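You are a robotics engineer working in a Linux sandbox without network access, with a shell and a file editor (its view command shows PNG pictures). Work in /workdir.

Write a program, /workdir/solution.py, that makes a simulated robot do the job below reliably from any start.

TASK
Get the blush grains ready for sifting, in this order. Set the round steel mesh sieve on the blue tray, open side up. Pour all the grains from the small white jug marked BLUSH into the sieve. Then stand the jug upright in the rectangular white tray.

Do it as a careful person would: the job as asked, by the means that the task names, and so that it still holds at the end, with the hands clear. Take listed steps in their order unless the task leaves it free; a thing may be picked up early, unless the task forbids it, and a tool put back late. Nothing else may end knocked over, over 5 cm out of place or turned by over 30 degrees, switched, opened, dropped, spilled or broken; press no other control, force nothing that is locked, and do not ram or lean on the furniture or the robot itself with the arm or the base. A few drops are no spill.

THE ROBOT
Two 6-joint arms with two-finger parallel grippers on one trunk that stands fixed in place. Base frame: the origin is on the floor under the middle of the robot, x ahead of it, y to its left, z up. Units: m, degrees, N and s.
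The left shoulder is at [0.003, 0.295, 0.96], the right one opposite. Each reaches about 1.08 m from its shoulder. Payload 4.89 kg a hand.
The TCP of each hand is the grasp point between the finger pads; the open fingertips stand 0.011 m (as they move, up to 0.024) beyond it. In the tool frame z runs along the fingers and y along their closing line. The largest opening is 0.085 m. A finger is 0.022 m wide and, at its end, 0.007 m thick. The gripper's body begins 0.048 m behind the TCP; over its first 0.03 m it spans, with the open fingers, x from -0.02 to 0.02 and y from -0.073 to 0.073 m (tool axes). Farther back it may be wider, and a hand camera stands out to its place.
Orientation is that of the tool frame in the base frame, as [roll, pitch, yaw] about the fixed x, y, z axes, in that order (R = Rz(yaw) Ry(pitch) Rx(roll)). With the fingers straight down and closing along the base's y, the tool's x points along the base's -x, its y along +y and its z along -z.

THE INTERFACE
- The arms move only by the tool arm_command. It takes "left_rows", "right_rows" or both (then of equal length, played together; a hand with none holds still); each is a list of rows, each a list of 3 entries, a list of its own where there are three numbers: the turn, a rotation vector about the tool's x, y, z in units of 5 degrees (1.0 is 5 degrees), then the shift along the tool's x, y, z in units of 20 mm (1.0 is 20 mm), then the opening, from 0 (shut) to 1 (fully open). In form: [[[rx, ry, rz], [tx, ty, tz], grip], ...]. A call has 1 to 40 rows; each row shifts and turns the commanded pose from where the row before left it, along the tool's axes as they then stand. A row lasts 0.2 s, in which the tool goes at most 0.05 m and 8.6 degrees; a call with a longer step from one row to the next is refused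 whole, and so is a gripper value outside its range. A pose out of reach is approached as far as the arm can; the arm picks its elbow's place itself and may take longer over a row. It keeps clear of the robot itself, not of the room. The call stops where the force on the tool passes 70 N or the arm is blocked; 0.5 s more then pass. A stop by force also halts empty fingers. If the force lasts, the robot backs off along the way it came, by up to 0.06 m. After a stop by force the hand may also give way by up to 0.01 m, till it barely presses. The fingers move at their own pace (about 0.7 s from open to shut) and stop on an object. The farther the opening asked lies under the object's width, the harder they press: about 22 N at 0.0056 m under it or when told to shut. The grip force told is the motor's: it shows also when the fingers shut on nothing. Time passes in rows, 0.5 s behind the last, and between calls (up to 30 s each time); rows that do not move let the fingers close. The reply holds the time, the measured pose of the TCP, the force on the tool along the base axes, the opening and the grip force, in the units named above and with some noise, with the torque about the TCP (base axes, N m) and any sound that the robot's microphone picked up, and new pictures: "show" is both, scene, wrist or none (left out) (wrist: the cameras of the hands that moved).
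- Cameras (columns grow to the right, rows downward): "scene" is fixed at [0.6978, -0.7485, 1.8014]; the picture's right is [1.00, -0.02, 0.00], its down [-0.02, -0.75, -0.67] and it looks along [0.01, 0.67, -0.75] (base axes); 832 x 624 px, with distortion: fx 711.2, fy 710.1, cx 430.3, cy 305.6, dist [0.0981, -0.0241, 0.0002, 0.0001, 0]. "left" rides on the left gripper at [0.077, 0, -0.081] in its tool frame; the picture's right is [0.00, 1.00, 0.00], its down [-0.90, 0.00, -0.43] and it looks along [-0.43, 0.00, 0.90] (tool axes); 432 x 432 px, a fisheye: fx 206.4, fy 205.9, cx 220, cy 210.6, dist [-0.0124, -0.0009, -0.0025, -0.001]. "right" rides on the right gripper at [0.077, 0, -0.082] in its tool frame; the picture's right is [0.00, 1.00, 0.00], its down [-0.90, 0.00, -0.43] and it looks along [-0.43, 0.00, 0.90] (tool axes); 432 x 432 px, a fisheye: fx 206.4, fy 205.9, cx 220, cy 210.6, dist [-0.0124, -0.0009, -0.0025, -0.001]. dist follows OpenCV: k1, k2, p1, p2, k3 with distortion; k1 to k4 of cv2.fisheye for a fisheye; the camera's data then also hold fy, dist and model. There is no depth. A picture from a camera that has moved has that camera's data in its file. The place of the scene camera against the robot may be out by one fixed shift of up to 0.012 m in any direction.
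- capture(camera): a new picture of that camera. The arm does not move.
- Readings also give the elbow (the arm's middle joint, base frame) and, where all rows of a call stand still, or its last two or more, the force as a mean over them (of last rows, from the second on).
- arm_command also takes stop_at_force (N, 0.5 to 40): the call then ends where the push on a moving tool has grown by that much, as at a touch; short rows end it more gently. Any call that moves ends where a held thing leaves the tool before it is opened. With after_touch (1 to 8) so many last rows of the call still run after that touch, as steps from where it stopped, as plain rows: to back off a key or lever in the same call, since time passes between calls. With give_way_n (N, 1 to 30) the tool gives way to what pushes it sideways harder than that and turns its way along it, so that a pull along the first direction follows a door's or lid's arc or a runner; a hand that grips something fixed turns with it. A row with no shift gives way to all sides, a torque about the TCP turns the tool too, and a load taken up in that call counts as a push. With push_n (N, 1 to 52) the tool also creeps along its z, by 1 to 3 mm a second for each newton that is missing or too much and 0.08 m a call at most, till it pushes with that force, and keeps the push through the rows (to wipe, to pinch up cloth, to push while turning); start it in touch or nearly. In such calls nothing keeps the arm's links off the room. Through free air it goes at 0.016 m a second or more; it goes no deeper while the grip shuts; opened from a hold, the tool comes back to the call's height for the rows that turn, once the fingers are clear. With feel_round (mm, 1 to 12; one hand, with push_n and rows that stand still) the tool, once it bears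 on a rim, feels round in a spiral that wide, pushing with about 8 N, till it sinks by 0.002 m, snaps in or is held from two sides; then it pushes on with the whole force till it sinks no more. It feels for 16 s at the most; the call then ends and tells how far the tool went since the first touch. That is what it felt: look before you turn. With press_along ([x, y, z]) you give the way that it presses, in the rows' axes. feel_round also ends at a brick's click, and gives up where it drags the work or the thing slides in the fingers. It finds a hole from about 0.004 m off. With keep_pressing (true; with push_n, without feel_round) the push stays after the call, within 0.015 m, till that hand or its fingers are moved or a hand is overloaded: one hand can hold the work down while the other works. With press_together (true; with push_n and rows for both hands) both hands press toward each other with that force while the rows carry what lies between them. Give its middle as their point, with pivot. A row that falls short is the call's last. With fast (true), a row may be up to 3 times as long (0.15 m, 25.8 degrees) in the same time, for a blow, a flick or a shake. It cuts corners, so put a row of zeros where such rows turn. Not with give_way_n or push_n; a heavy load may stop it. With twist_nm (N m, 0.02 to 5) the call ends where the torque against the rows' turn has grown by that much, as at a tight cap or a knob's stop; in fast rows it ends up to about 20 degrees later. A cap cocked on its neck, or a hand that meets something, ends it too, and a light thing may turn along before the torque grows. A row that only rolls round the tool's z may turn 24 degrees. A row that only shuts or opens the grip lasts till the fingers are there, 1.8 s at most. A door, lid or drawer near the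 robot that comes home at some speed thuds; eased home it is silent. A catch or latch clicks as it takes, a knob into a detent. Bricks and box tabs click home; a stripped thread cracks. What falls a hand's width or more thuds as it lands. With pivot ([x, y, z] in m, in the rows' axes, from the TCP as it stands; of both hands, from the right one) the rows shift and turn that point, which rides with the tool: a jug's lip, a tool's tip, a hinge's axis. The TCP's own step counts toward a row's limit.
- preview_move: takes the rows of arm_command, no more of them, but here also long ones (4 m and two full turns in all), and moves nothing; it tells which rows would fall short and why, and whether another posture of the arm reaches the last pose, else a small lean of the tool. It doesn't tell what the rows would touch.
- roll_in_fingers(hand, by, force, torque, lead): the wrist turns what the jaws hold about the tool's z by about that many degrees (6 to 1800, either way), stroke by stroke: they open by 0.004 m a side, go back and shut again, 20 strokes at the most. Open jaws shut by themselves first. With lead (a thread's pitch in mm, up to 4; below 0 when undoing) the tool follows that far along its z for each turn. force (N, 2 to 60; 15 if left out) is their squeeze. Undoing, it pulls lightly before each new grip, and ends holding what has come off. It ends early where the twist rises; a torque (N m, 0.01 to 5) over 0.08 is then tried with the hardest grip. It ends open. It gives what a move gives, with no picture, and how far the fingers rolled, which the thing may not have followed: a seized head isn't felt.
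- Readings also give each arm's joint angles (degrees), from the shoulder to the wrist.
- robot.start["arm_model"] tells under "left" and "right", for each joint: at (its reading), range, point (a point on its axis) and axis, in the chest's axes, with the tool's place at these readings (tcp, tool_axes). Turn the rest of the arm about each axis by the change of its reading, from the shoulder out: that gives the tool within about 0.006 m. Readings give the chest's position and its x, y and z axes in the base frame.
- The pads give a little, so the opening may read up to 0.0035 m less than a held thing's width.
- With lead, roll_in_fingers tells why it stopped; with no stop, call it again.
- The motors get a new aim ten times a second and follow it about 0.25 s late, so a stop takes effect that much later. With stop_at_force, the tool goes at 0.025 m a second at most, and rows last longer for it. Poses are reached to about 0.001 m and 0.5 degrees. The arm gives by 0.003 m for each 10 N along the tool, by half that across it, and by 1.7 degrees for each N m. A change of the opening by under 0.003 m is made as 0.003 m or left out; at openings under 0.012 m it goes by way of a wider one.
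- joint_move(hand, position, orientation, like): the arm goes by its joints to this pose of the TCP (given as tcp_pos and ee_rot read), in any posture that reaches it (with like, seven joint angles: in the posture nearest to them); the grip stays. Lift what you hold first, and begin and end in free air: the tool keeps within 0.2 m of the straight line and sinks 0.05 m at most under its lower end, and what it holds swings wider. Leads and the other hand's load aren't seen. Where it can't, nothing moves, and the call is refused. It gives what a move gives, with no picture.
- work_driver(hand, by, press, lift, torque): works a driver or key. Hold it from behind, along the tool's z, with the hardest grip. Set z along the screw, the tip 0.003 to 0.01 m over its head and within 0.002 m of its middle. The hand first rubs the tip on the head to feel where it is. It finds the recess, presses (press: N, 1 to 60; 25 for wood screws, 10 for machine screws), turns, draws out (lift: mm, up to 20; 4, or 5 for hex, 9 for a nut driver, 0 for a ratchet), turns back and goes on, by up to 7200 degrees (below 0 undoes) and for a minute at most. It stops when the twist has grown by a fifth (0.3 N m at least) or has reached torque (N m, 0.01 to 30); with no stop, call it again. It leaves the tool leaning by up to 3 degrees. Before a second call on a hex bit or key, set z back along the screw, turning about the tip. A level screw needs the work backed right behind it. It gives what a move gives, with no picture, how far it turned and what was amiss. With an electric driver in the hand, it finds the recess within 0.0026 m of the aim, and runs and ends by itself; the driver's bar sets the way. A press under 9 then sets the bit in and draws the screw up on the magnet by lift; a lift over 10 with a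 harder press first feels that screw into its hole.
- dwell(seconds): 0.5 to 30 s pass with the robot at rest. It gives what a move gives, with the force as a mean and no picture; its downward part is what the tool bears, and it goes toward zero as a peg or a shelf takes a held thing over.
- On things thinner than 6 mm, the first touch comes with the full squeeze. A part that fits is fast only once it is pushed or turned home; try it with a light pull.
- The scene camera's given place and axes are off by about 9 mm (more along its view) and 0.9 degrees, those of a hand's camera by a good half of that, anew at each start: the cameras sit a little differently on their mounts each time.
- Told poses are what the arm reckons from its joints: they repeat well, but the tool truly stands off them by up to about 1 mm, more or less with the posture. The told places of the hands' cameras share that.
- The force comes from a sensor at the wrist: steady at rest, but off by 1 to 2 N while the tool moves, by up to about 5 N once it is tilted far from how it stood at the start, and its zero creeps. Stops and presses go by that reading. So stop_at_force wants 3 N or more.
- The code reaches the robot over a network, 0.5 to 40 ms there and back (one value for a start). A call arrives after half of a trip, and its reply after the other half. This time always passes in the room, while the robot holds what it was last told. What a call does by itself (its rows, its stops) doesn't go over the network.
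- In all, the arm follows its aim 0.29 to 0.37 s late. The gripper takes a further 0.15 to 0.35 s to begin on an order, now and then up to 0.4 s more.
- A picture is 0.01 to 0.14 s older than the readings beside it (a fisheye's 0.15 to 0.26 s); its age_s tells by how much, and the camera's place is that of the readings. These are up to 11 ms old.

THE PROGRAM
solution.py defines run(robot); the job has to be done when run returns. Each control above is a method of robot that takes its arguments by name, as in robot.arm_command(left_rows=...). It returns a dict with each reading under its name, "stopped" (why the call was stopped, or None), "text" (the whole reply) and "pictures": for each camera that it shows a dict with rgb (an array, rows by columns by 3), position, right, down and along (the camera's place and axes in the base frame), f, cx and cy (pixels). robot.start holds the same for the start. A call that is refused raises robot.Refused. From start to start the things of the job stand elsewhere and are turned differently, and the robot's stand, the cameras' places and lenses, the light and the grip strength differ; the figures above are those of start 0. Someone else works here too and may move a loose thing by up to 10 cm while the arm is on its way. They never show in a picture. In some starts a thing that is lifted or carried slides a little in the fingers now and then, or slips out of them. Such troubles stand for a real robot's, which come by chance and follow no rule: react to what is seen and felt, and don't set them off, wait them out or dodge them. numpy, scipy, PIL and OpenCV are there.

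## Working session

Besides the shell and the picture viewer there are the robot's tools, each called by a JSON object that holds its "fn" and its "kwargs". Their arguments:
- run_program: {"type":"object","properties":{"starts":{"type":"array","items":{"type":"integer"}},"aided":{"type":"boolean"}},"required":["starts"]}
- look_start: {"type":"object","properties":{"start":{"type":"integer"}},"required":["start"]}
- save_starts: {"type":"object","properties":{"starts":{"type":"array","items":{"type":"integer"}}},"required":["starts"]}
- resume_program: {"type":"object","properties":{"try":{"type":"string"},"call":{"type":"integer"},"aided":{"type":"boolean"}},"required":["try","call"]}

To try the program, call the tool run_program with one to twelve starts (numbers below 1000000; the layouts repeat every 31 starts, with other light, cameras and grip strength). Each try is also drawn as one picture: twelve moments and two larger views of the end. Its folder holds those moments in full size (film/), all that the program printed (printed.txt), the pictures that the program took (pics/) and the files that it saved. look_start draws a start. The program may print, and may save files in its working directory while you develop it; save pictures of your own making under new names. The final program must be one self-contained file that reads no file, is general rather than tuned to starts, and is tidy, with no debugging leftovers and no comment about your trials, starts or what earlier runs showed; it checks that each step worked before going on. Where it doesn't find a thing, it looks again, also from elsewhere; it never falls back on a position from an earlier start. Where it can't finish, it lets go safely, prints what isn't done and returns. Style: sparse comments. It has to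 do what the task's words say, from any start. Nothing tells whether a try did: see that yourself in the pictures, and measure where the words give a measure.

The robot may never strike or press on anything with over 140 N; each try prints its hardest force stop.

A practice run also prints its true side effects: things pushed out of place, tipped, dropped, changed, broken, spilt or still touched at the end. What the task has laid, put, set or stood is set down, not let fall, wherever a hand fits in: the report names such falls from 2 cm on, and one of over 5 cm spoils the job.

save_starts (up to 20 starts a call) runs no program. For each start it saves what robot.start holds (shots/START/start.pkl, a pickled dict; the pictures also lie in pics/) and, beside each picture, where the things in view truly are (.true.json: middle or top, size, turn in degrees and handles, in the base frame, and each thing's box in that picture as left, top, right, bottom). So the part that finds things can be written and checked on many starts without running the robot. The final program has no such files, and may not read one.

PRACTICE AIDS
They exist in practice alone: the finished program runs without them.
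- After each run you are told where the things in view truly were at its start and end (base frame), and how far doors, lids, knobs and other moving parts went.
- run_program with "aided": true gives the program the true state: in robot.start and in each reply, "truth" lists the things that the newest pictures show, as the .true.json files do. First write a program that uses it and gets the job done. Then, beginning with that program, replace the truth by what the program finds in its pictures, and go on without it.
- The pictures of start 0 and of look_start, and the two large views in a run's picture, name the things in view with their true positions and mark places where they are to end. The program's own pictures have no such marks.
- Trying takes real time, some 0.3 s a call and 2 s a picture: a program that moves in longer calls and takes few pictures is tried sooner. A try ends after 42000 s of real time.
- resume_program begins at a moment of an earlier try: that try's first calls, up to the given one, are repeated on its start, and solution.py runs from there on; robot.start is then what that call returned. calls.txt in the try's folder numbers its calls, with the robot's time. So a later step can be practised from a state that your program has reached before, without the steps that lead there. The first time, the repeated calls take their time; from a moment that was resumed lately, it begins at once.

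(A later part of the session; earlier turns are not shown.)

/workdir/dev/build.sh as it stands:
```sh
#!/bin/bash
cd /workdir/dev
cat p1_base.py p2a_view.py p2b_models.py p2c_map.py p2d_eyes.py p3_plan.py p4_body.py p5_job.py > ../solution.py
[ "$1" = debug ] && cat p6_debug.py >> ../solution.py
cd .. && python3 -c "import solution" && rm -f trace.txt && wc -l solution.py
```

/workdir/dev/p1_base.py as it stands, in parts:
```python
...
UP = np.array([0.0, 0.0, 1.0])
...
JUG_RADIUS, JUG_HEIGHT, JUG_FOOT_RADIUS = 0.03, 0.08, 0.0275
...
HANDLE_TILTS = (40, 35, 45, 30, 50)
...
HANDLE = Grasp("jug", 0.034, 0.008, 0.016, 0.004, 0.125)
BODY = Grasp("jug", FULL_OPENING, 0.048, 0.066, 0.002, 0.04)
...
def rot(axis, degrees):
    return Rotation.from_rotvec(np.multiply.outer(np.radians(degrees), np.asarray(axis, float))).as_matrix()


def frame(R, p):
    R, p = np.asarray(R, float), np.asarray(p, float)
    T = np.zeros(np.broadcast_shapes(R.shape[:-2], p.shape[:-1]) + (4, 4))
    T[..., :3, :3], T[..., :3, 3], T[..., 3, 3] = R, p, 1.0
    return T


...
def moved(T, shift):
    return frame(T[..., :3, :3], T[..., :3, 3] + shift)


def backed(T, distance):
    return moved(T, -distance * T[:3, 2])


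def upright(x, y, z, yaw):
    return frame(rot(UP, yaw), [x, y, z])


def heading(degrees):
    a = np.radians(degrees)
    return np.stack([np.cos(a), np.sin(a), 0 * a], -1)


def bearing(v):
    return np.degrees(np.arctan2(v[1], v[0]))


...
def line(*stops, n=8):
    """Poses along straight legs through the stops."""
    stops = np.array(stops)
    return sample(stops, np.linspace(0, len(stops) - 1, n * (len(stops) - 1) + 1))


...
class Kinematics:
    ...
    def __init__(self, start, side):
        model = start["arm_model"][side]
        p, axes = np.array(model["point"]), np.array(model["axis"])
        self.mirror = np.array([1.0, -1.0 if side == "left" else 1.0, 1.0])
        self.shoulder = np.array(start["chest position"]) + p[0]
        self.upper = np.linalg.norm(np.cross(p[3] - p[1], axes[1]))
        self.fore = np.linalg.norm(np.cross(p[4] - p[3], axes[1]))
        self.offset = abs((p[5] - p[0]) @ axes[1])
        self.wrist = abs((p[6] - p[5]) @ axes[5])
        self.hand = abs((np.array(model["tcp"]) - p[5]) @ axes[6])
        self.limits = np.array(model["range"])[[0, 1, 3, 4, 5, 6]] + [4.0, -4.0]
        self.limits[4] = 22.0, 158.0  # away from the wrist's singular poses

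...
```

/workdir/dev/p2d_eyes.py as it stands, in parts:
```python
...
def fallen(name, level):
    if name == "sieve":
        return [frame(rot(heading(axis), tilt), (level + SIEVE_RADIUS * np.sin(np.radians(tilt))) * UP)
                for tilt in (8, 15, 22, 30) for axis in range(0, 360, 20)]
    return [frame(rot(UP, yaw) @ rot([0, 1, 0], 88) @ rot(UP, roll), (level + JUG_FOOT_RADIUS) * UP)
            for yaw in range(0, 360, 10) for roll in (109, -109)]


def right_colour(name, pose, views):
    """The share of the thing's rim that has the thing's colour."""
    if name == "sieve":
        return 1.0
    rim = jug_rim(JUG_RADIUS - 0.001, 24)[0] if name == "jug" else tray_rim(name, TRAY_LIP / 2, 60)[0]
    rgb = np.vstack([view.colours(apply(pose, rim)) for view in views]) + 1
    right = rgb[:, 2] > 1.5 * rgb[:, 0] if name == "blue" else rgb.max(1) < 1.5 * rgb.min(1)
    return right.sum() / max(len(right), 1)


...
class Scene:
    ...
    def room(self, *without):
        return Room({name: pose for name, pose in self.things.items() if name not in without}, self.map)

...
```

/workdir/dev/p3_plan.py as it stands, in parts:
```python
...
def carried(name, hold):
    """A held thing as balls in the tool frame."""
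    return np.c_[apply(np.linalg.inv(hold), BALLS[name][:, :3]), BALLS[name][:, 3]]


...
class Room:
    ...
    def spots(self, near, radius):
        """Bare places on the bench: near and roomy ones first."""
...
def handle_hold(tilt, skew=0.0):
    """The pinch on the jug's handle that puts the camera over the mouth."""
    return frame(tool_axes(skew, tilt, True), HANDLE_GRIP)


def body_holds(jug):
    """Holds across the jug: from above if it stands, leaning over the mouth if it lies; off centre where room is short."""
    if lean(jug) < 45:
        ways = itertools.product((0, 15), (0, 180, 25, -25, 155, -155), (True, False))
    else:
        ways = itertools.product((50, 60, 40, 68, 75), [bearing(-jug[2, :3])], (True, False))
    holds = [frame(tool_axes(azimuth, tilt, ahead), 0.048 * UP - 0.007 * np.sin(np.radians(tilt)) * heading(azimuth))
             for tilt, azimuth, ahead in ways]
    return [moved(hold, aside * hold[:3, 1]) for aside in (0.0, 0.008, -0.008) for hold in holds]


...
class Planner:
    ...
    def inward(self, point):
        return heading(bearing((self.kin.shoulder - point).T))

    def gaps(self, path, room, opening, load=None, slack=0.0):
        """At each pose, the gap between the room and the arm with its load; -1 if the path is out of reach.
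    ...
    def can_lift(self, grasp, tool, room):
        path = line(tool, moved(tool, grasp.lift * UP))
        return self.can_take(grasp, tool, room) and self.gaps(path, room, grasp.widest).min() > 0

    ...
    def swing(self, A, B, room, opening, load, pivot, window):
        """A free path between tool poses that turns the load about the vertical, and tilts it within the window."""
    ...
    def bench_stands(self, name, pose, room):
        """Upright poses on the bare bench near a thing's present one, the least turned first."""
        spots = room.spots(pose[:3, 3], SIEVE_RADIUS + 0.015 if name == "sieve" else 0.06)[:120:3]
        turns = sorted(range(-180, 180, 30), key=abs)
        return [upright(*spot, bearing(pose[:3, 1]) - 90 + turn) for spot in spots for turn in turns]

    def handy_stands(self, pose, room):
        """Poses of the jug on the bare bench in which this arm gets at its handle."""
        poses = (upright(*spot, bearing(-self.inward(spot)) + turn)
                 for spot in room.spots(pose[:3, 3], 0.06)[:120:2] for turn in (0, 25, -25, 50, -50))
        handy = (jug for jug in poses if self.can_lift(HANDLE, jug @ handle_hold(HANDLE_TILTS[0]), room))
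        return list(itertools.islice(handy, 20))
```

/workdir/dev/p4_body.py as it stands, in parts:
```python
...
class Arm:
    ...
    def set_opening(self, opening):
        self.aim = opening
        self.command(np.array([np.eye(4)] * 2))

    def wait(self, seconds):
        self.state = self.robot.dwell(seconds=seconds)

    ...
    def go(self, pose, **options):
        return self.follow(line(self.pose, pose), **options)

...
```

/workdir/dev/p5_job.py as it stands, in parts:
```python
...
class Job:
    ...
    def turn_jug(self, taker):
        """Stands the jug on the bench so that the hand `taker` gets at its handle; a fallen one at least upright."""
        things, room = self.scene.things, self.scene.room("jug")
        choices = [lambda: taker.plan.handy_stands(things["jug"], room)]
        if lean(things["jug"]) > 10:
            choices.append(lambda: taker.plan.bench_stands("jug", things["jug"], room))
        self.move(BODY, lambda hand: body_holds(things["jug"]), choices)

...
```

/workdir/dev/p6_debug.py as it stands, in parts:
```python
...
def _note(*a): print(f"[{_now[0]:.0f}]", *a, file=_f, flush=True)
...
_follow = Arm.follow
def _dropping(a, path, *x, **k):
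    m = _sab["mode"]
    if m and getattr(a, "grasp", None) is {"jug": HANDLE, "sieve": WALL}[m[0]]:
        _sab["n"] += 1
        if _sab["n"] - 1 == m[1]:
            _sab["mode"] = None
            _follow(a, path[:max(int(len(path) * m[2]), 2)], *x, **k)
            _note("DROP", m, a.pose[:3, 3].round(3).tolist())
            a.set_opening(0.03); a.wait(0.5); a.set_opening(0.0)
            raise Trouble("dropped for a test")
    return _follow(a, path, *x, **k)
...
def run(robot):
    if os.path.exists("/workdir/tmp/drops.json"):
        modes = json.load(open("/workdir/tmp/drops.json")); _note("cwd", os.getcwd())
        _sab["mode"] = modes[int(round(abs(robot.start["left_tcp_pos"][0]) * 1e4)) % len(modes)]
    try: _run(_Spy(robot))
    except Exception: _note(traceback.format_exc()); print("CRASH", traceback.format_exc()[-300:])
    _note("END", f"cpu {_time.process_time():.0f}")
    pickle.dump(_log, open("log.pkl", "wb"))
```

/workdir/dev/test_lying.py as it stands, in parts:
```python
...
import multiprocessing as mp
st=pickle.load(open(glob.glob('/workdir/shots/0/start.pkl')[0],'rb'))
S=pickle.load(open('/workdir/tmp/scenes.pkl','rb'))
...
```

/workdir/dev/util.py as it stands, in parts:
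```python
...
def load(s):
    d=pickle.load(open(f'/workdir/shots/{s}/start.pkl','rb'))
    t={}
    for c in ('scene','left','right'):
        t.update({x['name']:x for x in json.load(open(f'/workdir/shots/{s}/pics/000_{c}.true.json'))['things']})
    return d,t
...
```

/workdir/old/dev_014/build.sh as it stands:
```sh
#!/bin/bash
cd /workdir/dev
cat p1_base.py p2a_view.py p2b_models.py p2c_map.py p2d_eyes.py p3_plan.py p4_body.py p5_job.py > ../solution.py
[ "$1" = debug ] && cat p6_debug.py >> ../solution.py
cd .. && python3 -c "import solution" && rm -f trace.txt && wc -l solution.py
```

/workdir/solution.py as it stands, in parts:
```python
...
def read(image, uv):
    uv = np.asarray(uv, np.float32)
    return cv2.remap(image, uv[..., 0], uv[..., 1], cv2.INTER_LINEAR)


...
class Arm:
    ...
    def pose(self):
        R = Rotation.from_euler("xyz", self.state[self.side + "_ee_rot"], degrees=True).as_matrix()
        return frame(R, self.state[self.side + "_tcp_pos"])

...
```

```bash
cd /workdir; python3 - <<'E'
import pickle
st=pickle.load(open('/workdir/shots/0/start.pkl','rb')); print(st['arm_model']['left']['range'])
p='/workdir/dev/p3_plan.py'; s=open(p).read()
s=s.replace("(50, 60, 40, 68, 75), [bearing","(50, 60, 40, 70, 90, 105), [bearing")
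old=s[s.index("    def handy_stands("):]
new='''    def handy_stands(self, pose, room, still_lying=False):
        """Poses of the jug on the bare bench in which this arm gets at its handle or, still lying, can right it."""
        grasp, shape, hold = HANDLE, np.eye(4), handle_hold(HANDLE_TILTS[0])
        if still_lying:
            shape = moved(lying(180, -np.sign(pose[2, 1])), [JUG_HEIGHT / 2, 0, 0])
            grasp, hold = BODY, body_holds(shape)[0]
        poses = (upright(*spot, bearing(-self.inward(spot)) + turn) @ shape
                 for spot in room.spots(pose[:3, 3], 0.06)[:120:2] for turn in (0, 25, -25, 50, -50))
        return list(itertools.islice((jug for jug in poses if self.can_lift(grasp, jug @ hold, room)), 20))
'''
s=s.replace(old,new)
open(p,'w').write(s)
p='/workdir/dev/p1_base.py'; s=open(p).read()
s=s.replace('''def heading(degrees):''','''def lying(yaw, side):
    """The jug lying on its side and its handle, with its mouth toward `yaw`."""
    return frame(rot(UP, yaw) @ rot([0, 1, 0], 88) @ rot(UP, -109 * side), JUG_FOOT_RADIUS * UP)


def heading(degrees):''')
open(p,'w').write(s)
p='/workdir/dev/p2d_eyes.py'; s=open(p).read()
old=s[s.index("    return [frame(rot(UP, yaw) @ rot([0, 1, 0], 88)"):s.index("def right_colour")]
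s=s.replace(old,'''    return [moved(lying(yaw, side), level * UP) for yaw in range(0, 360, 10) for side in (1, -1)]


''')
open(p,'w').write(s)
p='/workdir/dev/p5_job.py'; s=open(p).read()
s=s.replace('''            choices.append(lambda: taker.plan.bench_stands("jug", things["jug"], room))
''','''            choices += [lambda: taker.plan.bench_stands("jug", things["jug"], room),
                        lambda: taker.plan.handy_stands(things["jug"], room, still_lying=True)]
''').replace("a fallen one at least upright.","a fallen one may take two moves.")
open(p,'w').write(s)
E
dev/build.sh debug; python3 -c "
import solution as s
print(s.lying(0,1).round(2), s.lying(70,-1).round(2))"; timeout 560 python3 dev/test_lying.py 3
```

```text
[[-170.0, 170.0], [-95.0, 112.0], [0.0, 0.0], [2.0, 164.0], [-66.0, 273.0], [-170.0, 170.0], [-175.0, 175.0]]
1434 solution.py
[[-0.01  0.03  1.    0.  ]
 [-0.95 -0.33  0.    0.  ]
 [ 0.33 -0.94  0.03  0.03]
 [ 0.    0.    0.    1.  ]] [[-0.89  0.29  0.34  0.  ]
 [ 0.31 -0.14  0.94  0.  ]
 [ 0.33  0.94  0.03  0.03]
 [ 0.    0.    0.    1.  ]]
Counter({('ok', 1): 53, ('ok', 2): 22, ('FAIL neither hand can move the', 0): 3}) max time 8
(7, 0, 'FAIL neither hand can move the', '', [0.61, 0.29], -135, 0.044, 1)
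(65, 0, 'FAIL neither hand can move the', '', [0.99, 0.16], 17, 0.113, 1)
(65, 1, 'FAIL neither hand can move the', '', [1.03, 0.22], -1, 0.111, 1)
```

```bash
cd /workdir; sed -i 's/(50, 60, 40, 70, 90, 105), \[bearing/(50, 60, 40, 70, 90, 105, 125), [bearing/' dev/p3_plan.py; python3 - <<'E'
p='/workdir/dev/p6_debug.py'; s=open(p).read()
s=s.replace('''            _follow(a, path[:max(int(len(path) * m[2]), 2)], *x, **k)
''','''            if len(m) > 3:
                room = a.room(); jug = a.scene.things["jug"]; load = carried("jug", a.hold); way = None
                for spot in room.spots(jug[:3, 3], 0.06)[:60:2]:
                    for turn in (0, 20, -20, 40, -40, 60, -60, 90, -90, 120, -120):
                        goal = frame(rot(UP, m[3] + turn) @ rot([0, 1, 0], 75) @ rot(UP, m[4]), spot + 0.045 * UP - 0.04 * heading(m[3] + turn)) @ a.hold
                        if way is None and a.plan.gaps(goal[None], room, 0.03, load)[0] > 0.004:
                            way = a.plan.swing(a.pose, moved(goal, 0.1 * UP), room, 0.03, load, load[:, :3].mean(0), (0.3, 1))
                            if way is not None: way = np.vstack([way, line(way[-1], goal)])
                _follow(a, way, 0.02, 4); a.set_opening(0.04); a.wait(0.5); a.go(backed(a.pose, 0.08)); a.go(moved(a.pose, 0.05 * UP))
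            else:
                _follow(a, path[:max(int(len(path) * m[2]), 2)], *x, **k)
''')
s=s.replace('''; _note("cwd", os.getcwd())''','').replace('''modes[int(round(abs(robot.start["left_tcp_pos"][0]) * 1e4)) % len(modes)]''','''modes[int(os.getcwd().split("start")[-1]) % len(modes)]''')
open(p,'w').write(s)
E
echo '[["jug",1,0,0,20],["jug",1,0,180,-20],["jug",1,0,90,20],["jug",1,0,-90,-20],["jug",1,0,45,-20],["jug",1,0,-135,20],["jug",1,0,135,20],["jug",1,0,-45,-20]]' > tmp/drops.json; dev/build.sh debug; timeout 560 python3 dev/test_lying.py 6
```

```text
1444 solution.py
Counter({('ok', 1): 106, ('ok', 2): 44, ('FAIL neither hand can move the', 0): 6}) max time 8
(17, 3, 'FAIL neither hand can move the', '', [0.74, 0.49], 123, 0.054, 1)
(7, 0, 'FAIL neither hand can move the', '', [0.61, 0.29], -135, 0.044, 1)
(65, 4, 'FAIL neither hand can move the', '', [1.03, 0.18], -134, 0.126, 1)
(76, 3, 'FAIL neither hand can move the', '', [0.76, 0.08], -93, 0.047, 1)
(85, 3, 'FAIL neither hand can move the', '', [0.77, 0.45], 97, 0.049, 1)
(89, 4, 'FAIL neither hand can move the', '', [0.69, 0.19], 178, 0.037, 1)
```

{"fn": "run_program", "kwargs": {"starts": [90,92,93,94,95,96,97,99], "aided": true}}

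```text
start 90: the program ran to its end; ended at 276 s after 107 calls; force stops 0; side effects: none; picture: runs/015_start90/film.png
truly, at the start (base frame, m): test sieve middle [0.824, -0.283, 0.905], turned 7.0 degrees; catch tray middle [0.775, -0.013, 0.905], turned 105.0 degrees; blush jug middle [0.644, 0.234, 0.92], turned 132.0 degrees; tray middle [1.002, -0.027, 0.9], turned 104.0 degrees
truly, at the end (base frame, m): test sieve middle [0.776, -0.015, 0.955], turned 3.0 degrees; catch tray middle [0.775, -0.013, 0.905], turned 105.0 degrees; blush jug middle [1.001, -0.026, 0.924], turned 43.0 degrees; tray middle [1.002, -0.027, 0.9], turned 104.0 degrees; beaker middle [0.641, 0.404, 0.925], turned -172.0 degrees; weighing dish middle [0.62, 0.66, 0.89], turned 180.0 degrees; bench brush middle [0.749, -0.5, 0.919], turned -175.0 degrees
truly, parts that move: stirrer plate stir dial turns from 0 (shut) to 180 (open) degrees: 0 at the start, 0 to 0 on the way, 0 at the end; stirrer plate heat dial turns from 270 (shut) to 0 (open) degrees: 270 at the start, 270 to 270 on the way, 270 at the end; lab balance side door slides from 0 (shut) to 108 (open) mm: 0 at the start, 0 to 0 on the way, 0 at the end
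Trouble: dropped for a test
Done.

start 92: the program ran to its end; ended at 306 s after 123 calls; force stops 0; side effects: none; picture: runs/015_start92/film.png
truly, at the start (base frame, m): test sieve middle [0.67, -0.352, 0.905], turned 93.0 degrees; catch tray middle [0.76, -0.03, 0.905], turned -23.0 degrees; blush jug middle [0.592, 0.299, 0.92], turned 71.0 degrees; tray middle [1.064, 0.145, 0.9], turned -146.0 degrees
truly, at the end (base frame, m): test sieve middle [0.76, -0.031, 0.955], turned 91.0 degrees; catch tray middle [0.76, -0.03, 0.905], turned -23.0 degrees; blush jug middle [1.064, 0.144, 0.924], turned -19.0 degrees; tray middle [1.064, 0.145, 0.9], turned -146.0 degrees; weighing dish middle [0.62, 0.61, 0.89], turned 180.0 degrees; bench brush middle [0.749, -0.55, 0.919], turned -175.0 degrees; beaker middle [0.691, 0.42, 0.925], turned -172.0 degrees
truly, parts that move: stirrer plate stir dial turns from 0 (shut) to 180 (open) degrees: 0 at the start, 0 to 0 on the way, 0 at the end; stirrer plate heat dial turns from 270 (shut) to 0 (open) degrees: 270 at the start, 270 to 270 on the way, 270 at the end; lab balance side door slides from 0 (shut) to 108 (open) mm: 0 at the start, 0 to 0 on the way, 0 at the end; lab balance tare button slides from 0 (shut) to 2 (open) mm: -0 at the start, -0 to -0 on the way, -0 at the end
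Trouble: dropped for a test
Done.

start 93: the program ran to its end; ended at 282 s after 108 calls; force stops 0; side effects: none; picture: runs/015_start93/film.png
truly, at the start (base frame, m): test sieve middle [0.753, -0.254, 0.905], turned 154.0 degrees; catch tray middle [0.795, 0.034, 0.905], turned 128.0 degrees; blush jug middle [0.613, 0.241, 0.92], turned -20.0 degrees; tray middle [1.069, 0.236, 0.9], turned 67.0 degrees
truly, at the end (base frame, m): test sieve middle [0.794, 0.034, 0.955], turned 149.0 degrees; catch tray middle [0.795, 0.034, 0.905], turned 128.0 degrees; blush jug middle [1.067, 0.235, 0.924], turned 9.0 degrees; tray middle [1.069, 0.236, 0.9], turned 67.0 degrees; bench brush middle [0.75, -0.45, 0.919], turned -175.0 degrees; weighing dish middle [0.62, 0.71, 0.89], turned -180.0 degrees
truly, parts that move: stirrer plate stir dial turns from 0 (shut) to 180 (open) degrees: 0 at the start, 0 to 0 on the way, 0 at the end; stirrer plate heat dial turns from 270 (shut) to 0 (open) degrees: 270 at the start, 270 to 270 on the way, 270 at the end
Trouble: dropped for a test
Done.

start 94: the program ran to its end; ended at 457 s after 177 calls; force stops 0; side effects: none; picture: runs/015_start94/film.png
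truly, at the start (base frame, m): test sieve middle [0.782, -0.341, 0.905], turned 42.0 degrees; catch tray middle [0.736, -0.039, 0.905], turned 0.0 degrees; blush jug middle [0.582, 0.268, 0.92], turned 70.0 degrees; tray middle [1.062, 0.203, 0.9], turned 2.0 degrees; bench brush middle [0.749, -0.55, 0.919], turned -175.0 degrees; beaker middle [0.582, 0.42, 0.925], turned -172.0 degrees
truly, at the end (base frame, m): test sieve middle [0.737, -0.038, 0.955], turned 45.0 degrees; catch tray middle [0.736, -0.039, 0.905], turned 0.0 degrees; blush jug middle [1.061, 0.204, 0.924], turned -17.0 degrees; tray middle [1.062, 0.203, 0.9], turned 2.0 degrees; beaker middle [0.582, 0.42, 0.925], turned -172.0 degrees; weighing dish middle [0.62, 0.61, 0.89], turned 180.0 degrees; bench brush middle [0.749, -0.55, 0.919], turned -175.0 degrees
truly, parts that move: stirrer plate stir dial turns from 0 (shut) to 180 (open) degrees: 0 at the start, 0 to 0 on the way, 0 at the end; stirrer plate heat dial turns from 270 (shut) to 0 (open) degrees: 270 at the start, 270 to 270 on the way, 270 at the end; lab balance side door slides from 0 (shut) to 108 (open) mm: 0 at the start, 0 to 0 on the way, 0 at the end; lab balance tare button slides from 0 (shut) to 2 (open) mm: -0 at the start, -0 to -0 on the way, -0 at the end
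Trouble: the right arm stopped in row 8 (right hand): the held thing left the tool; the commanded pose is now the measured one
Trouble: dropped for a test
Trouble: the left arm stopped in row 5 (left hand): the held thing left the tool; the commanded pose is now the measured one
Done.

start 95: the program ran to its end; ended at 307 s after 126 calls; force stops 0; side effects: none; picture: runs/015_start95/film.png
truly, at the start (base frame, m): test sieve middle [0.643, -0.299, 0.905], turned -75.0 degrees; catch tray middle [0.721, 0.01, 0.905], turned 135.0 degrees; blush jug middle [0.849, 0.294, 0.92], turned -172.0 degrees; tray middle [1.055, 0.098, 0.9], turned 83.0 degrees; bench brush middle [0.749, -0.5, 0.919], turned -175.0 degrees
truly, at the end (base frame, m): test sieve middle [0.721, 0.009, 0.955], turned -72.0 degrees; catch tray middle [0.721, 0.01, 0.905], turned 135.0 degrees; blush jug middle [1.052, 0.098, 0.924], turned -33.0 degrees; tray middle [1.055, 0.098, 0.9], turned 83.0 degrees; weighing dish middle [0.62, 0.66, 0.89], turned 180.0 degrees; bench brush middle [0.749, -0.5, 0.919], turned -175.0 degrees; beaker middle [0.723, 0.47, 0.925], turned -172.0 degrees
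truly, parts that move: stirrer plate stir dial turns from 0 (shut) to 180 (open) degrees: 0 at the start, 0 to 0 on the way, 0 at the end; stirrer plate heat dial turns from 270 (shut) to 0 (open) degrees: 270 at the start, 270 to 270 on the way, 270 at the end; lab balance side door slides from 0 (shut) to 108 (open) mm: 0 at the start, 0 to 0 on the way, 0 at the end
Trouble: the left arm fell short by 0.020 m and 0 degrees
Done.

start 96: the program ran to its end; ended at 389 s after 154 calls; force stops 0; side effects: none; picture: runs/015_start96/film.png
truly, at the start (base frame, m): test sieve middle [0.743, -0.399, 0.905], turned -88.0 degrees; catch tray middle [0.605, -0.127, 0.905], turned -156.0 degrees; blush jug middle [0.83, 0.263, 0.92], turned 21.0 degrees; tray middle [1.024, -0.059, 0.9], turned 106.0 degrees; bench brush middle [0.75, -0.55, 0.919], turned -175.0 degrees
truly, at the end (base frame, m): test sieve middle [0.606, -0.125, 0.955], turned -86.0 degrees; catch tray middle [0.605, -0.127, 0.905], turned -156.0 degrees; blush jug middle [1.021, -0.059, 0.924], turned 40.0 degrees; tray middle [1.024, -0.059, 0.9], turned 106.0 degrees; weighing dish middle [0.62, 0.61, 0.89], turned -180.0 degrees; bench brush middle [0.75, -0.55, 0.919], turned -175.0 degrees
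truly, parts that move: stirrer plate stir dial turns from 0 (shut) to 180 (open) degrees: 0 at the start, 0 to 0 on the way, 0 at the end; stirrer plate heat dial turns from 270 (shut) to 0 (open) degrees: 270 at the start, 270 to 270 on the way, 270 at the end; lab balance side door slides from 0 (shut) to 108 (open) mm: 0 at the start, 0 to 0 on the way, 0 at the end; lab balance tare button slides from 0 (shut) to 2 (open) mm: -0 at the start, -0 to -0 on the way, -0 at the end
Trouble: the right arm stopped in row 6 (right hand): the held thing left the tool; the commanded pose is now the measured one
Trouble: the fingers missed the sieve
Trouble: dropped for a test
Done.

start 97: the program ran to its end; ended at 278 s after 108 calls; force stops 0; side effects: none; picture: runs/015_start97/film.png
truly, at the start (base frame, m): test sieve middle [0.889, -0.156, 0.905], turned -92.0 degrees; catch tray middle [0.6, 0.093, 0.905], turned -110.0 degrees; blush jug middle [0.614, 0.375, 0.92], turned 145.0 degrees; tray middle [0.954, 0.1, 0.9], turned -178.0 degrees
truly, at the end (base frame, m): test sieve middle [0.598, 0.093, 0.955], turned -87.0 degrees; catch tray middle [0.6, 0.093, 0.905], turned -110.0 degrees; blush jug middle [0.955, 0.099, 0.924], turned -26.0 degrees; tray middle [0.954, 0.1, 0.9], turned -178.0 degrees; beaker middle [0.64, 0.515, 0.925], turned -172.0 degrees; bench brush middle [0.749, -0.5, 0.919], turned -175.0 degrees
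truly, parts that move: stirrer plate stir dial turns from 0 (shut) to 180 (open) degrees: 0 at the start, 0 to 0 on the way, 0 at the end; stirrer plate heat dial turns from 270 (shut) to 0 (open) degrees: 270 at the start, 270 to 270 on the way, 270 at the end; lab balance side door slides from 0 (shut) to 108 (open) mm: 0 at the start, 0 to 0 on the way, 0 at the end
Trouble: dropped for a test
Done.

start 99: the program ran to its end; ended at 359 s after 143 calls; force stops 0; side effects: none; picture: runs/015_start99/film.png
truly, at the start (base frame, m): test sieve middle [0.753, -0.287, 0.905], turned 58.0 degrees; catch tray middle [0.77, 0.042, 0.905], turned -90.0 degrees; blush jug middle [0.62, 0.115, 0.92], turned 109.0 degrees; tray middle [1.006, 0.151, 0.9], turned 131.0 degrees
truly, at the end (base frame, m): test sieve middle [0.772, 0.041, 0.955], turned 57.0 degrees; catch tray middle [0.77, 0.042, 0.905], turned -90.0 degrees; blush jug middle [1.004, 0.154, 0.924], turned -21.0 degrees; tray middle [1.006, 0.151, 0.9], turned 131.0 degrees; beaker middle [0.69, 0.522, 0.925], turned -171.0 degrees
truly, parts that move: stirrer plate stir dial turns from 0 (shut) to 180 (open) degrees: 0 at the start, 0 to 0 on the way, 0 at the end; stirrer plate heat dial turns from 270 (shut) to 0 (open) degrees: 270 at the start, 270 to 270 on the way, 270 at the end
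Trouble: dropped for a test
Done.
```

```bash
cd /workdir; for s in 90 92 93 94 95 97 99; do echo "== $s"; awk '/DROP|fell short/{f=1} f' runs/015_start$s/trace.txt | grep "jug\|TROUBLE\|lowered\|grains" | cut -c1-140 | sed 's/ at \[[^]]*\]//' | awk '/jug0.125/{exit} {print}'; grep grains runs/015_start$s/trace.txt | tr '\n' ' '; echo; done; echo; grep -v "x6\|let_go" runs/015_start96/trace.txt | cut -c1-150 | head -24
```

```text
== 90
[113] DROP ['jug', 1, 0, 90, 20] [0.578, 0.297, 1.11]
[117] TROUBLE dropped for a test
[158]   #19 search jug x6 q 0.59 lean 85 | err [-1.0, -1.0, 1.0] yaw 0 truelean 88
[172] take left jug0.04 open 0.0853
[175]   #20 search jug x1 q 0.71 lean 87 | err [-0.0, -1.0, 1.0] yaw 0 truelean 88
[181]   #21 in hand jug q 0.49 moved [0.004, 3.573] lean 86 | err [0.0, -2.0, 0.0] yaw -1 truelean 88
[183]   #22 in hand jug q 0.58 moved [0.011, 9.578] lean 77 | err [-0.0, -2.0, -5.0] yaw 1 truelean 88
[193]   #23 in hand jug q 0.47 moved [0.002, 1.828] lean 2 | err [5.0, -1.0, -0.0] yaw -2 truelean 12
[197]   lowered True [1.0, -0.0, 4.0] F [-0.1, -0.5, -0.3]
[202]   #24 search jug x1 q 0.68 lean 0 | err [-0.0, 1.0, -0.0] yaw 0 truelean 0
[247]   grains 0.000 [270]   grains 0.105 
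== 92
[108] DROP ['jug', 1, 0, 45, -20] [0.639, 0.338, 1.109]
[112] TROUBLE dropped for a test
[150]   #19 search jug x6 q 0.66 lean 88 | err [-1.0, 1.0, 3.0] yaw 1 truelean 88
[168] take left jug0.04 open 0.0853
[174]   #20 search jug x1 q 0.65 lean 87 | err [1.0, -0.0, 1.0] yaw 0 truelean 88
[181]   #21 in hand jug q 0.54 moved [0.003, 0.663] lean 87 | err [-1.0, 0.0, -1.0] yaw -1 truelean 88
[183]   #22 in hand jug q 0.45 moved [0.001, 0.362] lean 87 | err [-1.0, 0.0, -1.0] yaw -1 truelean 88
[190]   #23 in hand jug q 0.65 moved [0.002, 1.126] lean 88 | err [0.0, 1.0, 1.0] yaw -1 truelean 89
[194]   lowered True [-0.0, -0.0, 1.0] F [0.2, 0.1, -0.2]
[198]   #24 search jug x1 q 0.74 lean 88 | err [-0.0, 1.0, 2.0] yaw -0 truelean 88
[198] take left jug0.04 open 0.0853
[202]   #25 search jug x1 q 0.67 lean 88 | err [-1.0, 1.0, 1.0] yaw -0 truelean 88
[209]   #26 in hand jug q 0.58 moved [0.003, 1.661] lean 88 | err [-0.0, -0.0, 1.0] yaw -2 truelean 88
[211]   #27 in hand jug q 0.59 moved [0.001, 0.587] lean 88 | err [1.0, -0.0, 0.0] yaw -2 truelean 88
[218]   #28 in hand jug q 0.47 moved [0.001, 0.971] lean 1 | err [0.0, -0.0, 0.0] yaw -0 truelean 3
[222]   lowered True [0.0, 1.0, -0.0] F [1.0, -0.9, 2.8]
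[226]   #29 search jug x1 q 0.53 lean 0 | err [1.0, -1.0, 0.0] yaw -1 truelean 0
[279]   grains 0.000 [300]   grains 0.086 
== 93
[113] DROP ['jug', 1, 0, -135, 20] [0.568, 0.224, 1.109]
[117] TROUBLE dropped for a test
[151]   #19 search jug x6 q 0.46 lean 86 | err [-2.0, -1.0, 3.0] yaw 1 truelean 88
[168] take left jug0.04 open 0.085
[172]   #20 search jug x1 q 0.72 lean 87 | err [0.0, -2.0, 1.0] yaw 0 truelean 88
[179]   #21 in hand jug q 0.64 moved [0.003, 1.776] lean 88 | err [1.0, -0.0, 0.0] yaw 0 truelean 88
[180]   #22 in hand jug q 0.64 moved [0.001, 0.534] lean 88 | err [2.0, -0.0, 1.0] yaw -0 truelean 88
[186]   #23 in hand jug q 0.60 moved [0.001, 1.34] lean 1 | err [1.0, -0.0, -0.0] yaw -0 truelean 0
[190]   lowered True [0.0, -0.0, -0.0] F [2.2, 0.4, 2.5]
[195]   #24 search jug x1 q 0.51 lean 0 | err [1.0, -0.0, 0.0] yaw 1 truelean 0
[240]   grains 0.000 [276]   grains 0.090 
== 94
[191] DROP ['jug', 1, 0, 135, 20] [0.623, 0.341, 1.11]
[195] TROUBLE dropped for a test
[227]   #28 search jug x6 q 0.64 lean 90 | err [-0.0, -0.0, 1.0] yaw 0 truelean 88
[244] take left jug0.04 open 0.0852
[250]   #29 search jug x1 q 0.55 lean 88 | err [0.0, -0.0, 1.0] yaw -0 truelean 88
[257]   #30 in hand jug q 0.58 moved [0.001, 0.863] lean 89 | err [-1.0, -1.0, 1.0] yaw -1 truelean 88
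[258] TROUBLE the left arm stopped in row 5 (left hand): the held thing left the tool; the commanded pose is now the measure
[258]   #31 in hand jug q 0.15 moved [0.013, 4.348] lean 85 | err [10.0, -3.0, 31.0] yaw -3 truelean 88 BAD
[258] TROUBLE no way is free to set the jug down
[302]   #37 search jug x6 q 0.67 lean 89 | err [0.0, -1.0, 3.0] yaw 0 truelean 88
[322] take left jug0.04 open 0.0852
[326]   #38 search jug x1 q 0.73 lean 88 | err [0.0, -2.0, 2.0] yaw 0 truelean 88
[332]   #39 in hand jug q 0.62 moved [0.002, 1.187] lean 88 | err [0.0, -0.0, 0.0] yaw 1 truelean 88
[334]   #40 in hand jug q 0.63 moved [0.001, 0.305] lean 88 | err [-0.0, -0.0, 1.0] yaw 1 truelean 88
[339]   #41 in hand jug q 0.70 moved [0.0, 0.13] lean 88 | err [1.0, -0.0, 1.0] yaw 0 truelean 89
[344]   lowered True [0.0, -0.0, -1.0] F [-0.2, -0.1, 1.8]
[348]   #42 search jug x1 q 0.76 lean 88 | err [1.0, 0.0, 2.0] yaw -0 truelean 88
[348] take left jug0.04 open 0.0852
[352]   #43 search jug x1 q 0.72 lean 88 | err [1.0, -0.0, 2.0] yaw -0 truelean 88
[358]   #44 in hand jug q 0.61 moved [0.001, 0.961] lean 89 | err [1.0, 0.0, 1.0] yaw -0 truelean 88
[360]   #45 in hand jug q 0.62 moved [0.002, 1.163] lean 88 | err [1.0, 1.0, 0.0] yaw 1 truelean 88
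[366]   #46 in hand jug q 0.60 moved [0.005, 2.942] lean 3 | err [1.0, 1.0, -1.0] yaw 0 truelean 2
[371]   lowered True [-0.0, 1.0, -0.0] F [0.8, 0.9, 2.7]
[375]   #47 search jug x1 q 0.66 lean 0 | err [1.0, 1.0, 0.0] yaw 1 truelean 0
[424]   grains 0.000 [450]   grains 0.081 
== 95
[137] TROUBLE the left arm fell short by 0.020 m and 0 degrees
[137]   #19 in hand jug q 0.09 moved [0.03, 22.154] lean 96 | err [-62.0, 3.0, 150.0] yaw -23 truelean 88 BAD
[137] TROUBLE no way is free to set the jug down
[181]   #25 search jug x6 q 0.72 lean 88 | err [-3.0, -0.0, 2.0] yaw -1 truelean 88
[195] take left jug0.04 open 0.0846
[200]   #26 search jug x1 q 0.71 lean 88 | err [-1.0, -1.0, 2.0] yaw -0 truelean 88
[207]   #27 in hand jug q 0.51 moved [0.003, 3.02] lean 86 | err [-2.0, 0.0, 1.0] yaw 1 truelean 88
[209]   #28 in hand jug q 0.54 moved [0.001, 0.95] lean 87 | err [-2.0, 2.0, 2.0] yaw 1 truelean 88
[221]   #29 in hand jug q 0.57 moved [0.002, 2.329] lean 2 | err [0.0, -1.0, -0.0] yaw -0 truelean 3
[225]   lowered True [1.0, -0.0, -1.0] F [-1.5, 1.4, 1.3]
[230]   #30 search jug x1 q 0.61 lean 0 | err [1.0, -2.0, 0.0] yaw -1 truelean 0
[280]   grains 0.000 [301]   grains 0.081 
== 97
[114] DROP ['jug', 1, 0, 180, -20] [0.571, 0.321, 1.108]
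[118] TROUBLE dropped for a test
[150]   #19 search jug x6 q 0.54 lean 87 | err [-0.0, -1.0, 2.0] yaw 0 truelean 88
[167] take left jug0.04 open 0.0851
[171]   #20 search jug x1 q 0.70 lean 87 | err [-1.0, -1.0, 2.0] yaw -0 truelean 88
[177]   #21 in hand jug q 0.63 moved [0.014, 10.092] lean 77 | err [-2.0, -0.0, -4.0] yaw -4 truelean 88
[179]   #22 in hand jug q 0.63 moved [0.0, 0.228] lean 77 | err [-2.0, -0.0, -4.0] yaw -5 truelean 88
[186]   #23 in hand jug q 0.53 moved [0.003, 1.075] lean 1 | err [2.0, 2.0, 2.0] yaw -2 truelean 10
[190]   lowered True [-0.0, 0.0, 5.0] F [-1.4, -0.3, 1.1]
[195]   #24 search jug x1 q 0.59 lean 9 | err [2.0, 4.0, -4.0] yaw 1 truelean 0
[249]   grains 0.000 [274]   grains 0.071 
== 99
[154] DROP ['jug', 1, 0, -90, -20] [0.724, 0.206, 1.111]
[158] TROUBLE dropped for a test
[192]   #24 search jug x6 q 0.45 lean 87 | err [-1.0, 1.0, 2.0] yaw -0 truelean 88
[213] take left jug0.04 open 0.0851
[218]   #25 search jug x1 q 0.77 lean 88 | err [-3.0, -1.0, 2.0] yaw -0 truelean 88
[225]   #26 in hand jug q 0.50 moved [0.002, 0.733] lean 89 | err [-2.0, 0.0, 0.0] yaw 1 truelean 88
[226]   #27 in hand jug q 0.53 moved [0.0, 0.429] lean 88 | err [-2.0, 0.0, 1.0] yaw 1 truelean 88
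[241]   #28 in hand jug q 0.55 moved [0.001, 0.463] lean 88 | err [-0.0, 2.0, 0.0] yaw 0 truelean 88
[245]   lowered True [0.0, 0.0, 0.0] F [0.7, -0.4, -1.4]
[250]   #29 search jug x1 q 0.67 lean 87 | err [-1.0, 2.0, 2.0] yaw 0 truelean 88
[250] take left jug0.04 open 0.0851
[258]   #30 search jug x1 q 0.68 lean 89 | err [-1.0, 1.0, 2.0] yaw -0 truelean 88
[264]   #31 in hand jug q 0.54 moved [0.001, 0.825] lean 89 | err [1.0, 1.0, 1.0] yaw 0 truelean 88
[266]   #32 in hand jug q 0.61 moved [0.003, 2.776] lean 88 | err [0.0, -0.0, 1.0] yaw -3 truelean 88
[276]   #33 in hand jug q 0.62 moved [0.01, 8.048] lean 8 | err [1.0, 2.0, -1.0] yaw 1 truelean 2
[280]   lowered True [1.0, 0.0, 1.0] F [1.5, 0.6, 0.8]
[285]   #34 search jug x1 q 0.65 lean 0 | err [-2.0, -3.0, 0.0] yaw -0 truelean 0
[331]   grains 0.000 [353]   grains 0.090 

[0] SURVEY cpu 0
[47] take right sieve0.08 open 0.0851
[58]   #6 search sieve x1 q 0.67 at [0.743, -0.399, 0.88] lean 0 | err [0.0, -0.0, 0.0] yaw 0 truelean 0
[64]   #7 in hand sieve q 0.53 moved [0.003, 1.512] at [0.741, -0.398, 0.88] lean 2 | err [0.0, 2.0, 0.0] yaw 0 truelean 0
[66] STOP stopped in row 6 (right hand): the held thing left the tool; the commanded pose is now the
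[66] TROUBLE the right arm stopped in row 6 (right hand): the held thing left the tool; the commanded pose is now the measu
[68] SURVEY cpu 13
[105] take right sieve0.08 open 0.0851
[116]   #14 search sieve x1 q 0.65 at [0.741, -0.399, 0.88] lean 0 | err [-0.0, -0.0, 0.0] yaw 0 truelean 0
[124] TROUBLE the fingers missed the sieve
[128] SURVEY cpu 15
[165] take right sieve0.08 open 0.0851
[170]   #21 search sieve x1 q 0.60 at [0.669, -0.386, 0.88] lean 0 | err [-1.0, 0.0, 0.0] yaw 0 truelean 0
[176]   #22 in hand sieve q 0.53 moved [0.003, 2.638] at [0.669, -0.389, 0.88] lean 1 | err [1.0, -3.0, 0.0] yaw 0 truelean 0
[178]   #23 in hand sieve q 0.61 moved [0.001, 1.208] at [0.667, -0.389, 0.96] lean 1 | err [-0.0, -3.0, 1.0] yaw 0 truelean 1
[178] set_down right  open 0.0061
[182]   #24 in hand sieve q 0.63 moved [0.001, 1.746] at [0.605, -0.127, 0.956] lean 1 | err [-0.0, -2.0, 2.0] yaw 0 truelean 1
[182]   #24 search blue x1 q 0.75 at [0.605, -0.127, 0.88] lean 0 | err [0.0, 0.0, -0.0] yaw -0 truelean 0
[185] STOP stopped in row 9 (right hand): the force on the tool changed by as much as was asked; the 
[185]   lowered True [1.0, 1.0, 5.0] F [0.1, 0.0, -3.2]
[185] release right  open 0.0061
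[190]   #25 search sieve x1 q 0.63 at [0.607, -0.124, 0.93] lean 0 | err [1.0, 1.0, 0.0] yaw 0 truelean 0
[190] take right jug0.125 open 0.0359
[202]   #26 search jug x1 q 0.73 at [0.849, 0.271, 0.88] lean 0 | err [1.0, 1.0, 0.0] yaw 1 truelean 0
```

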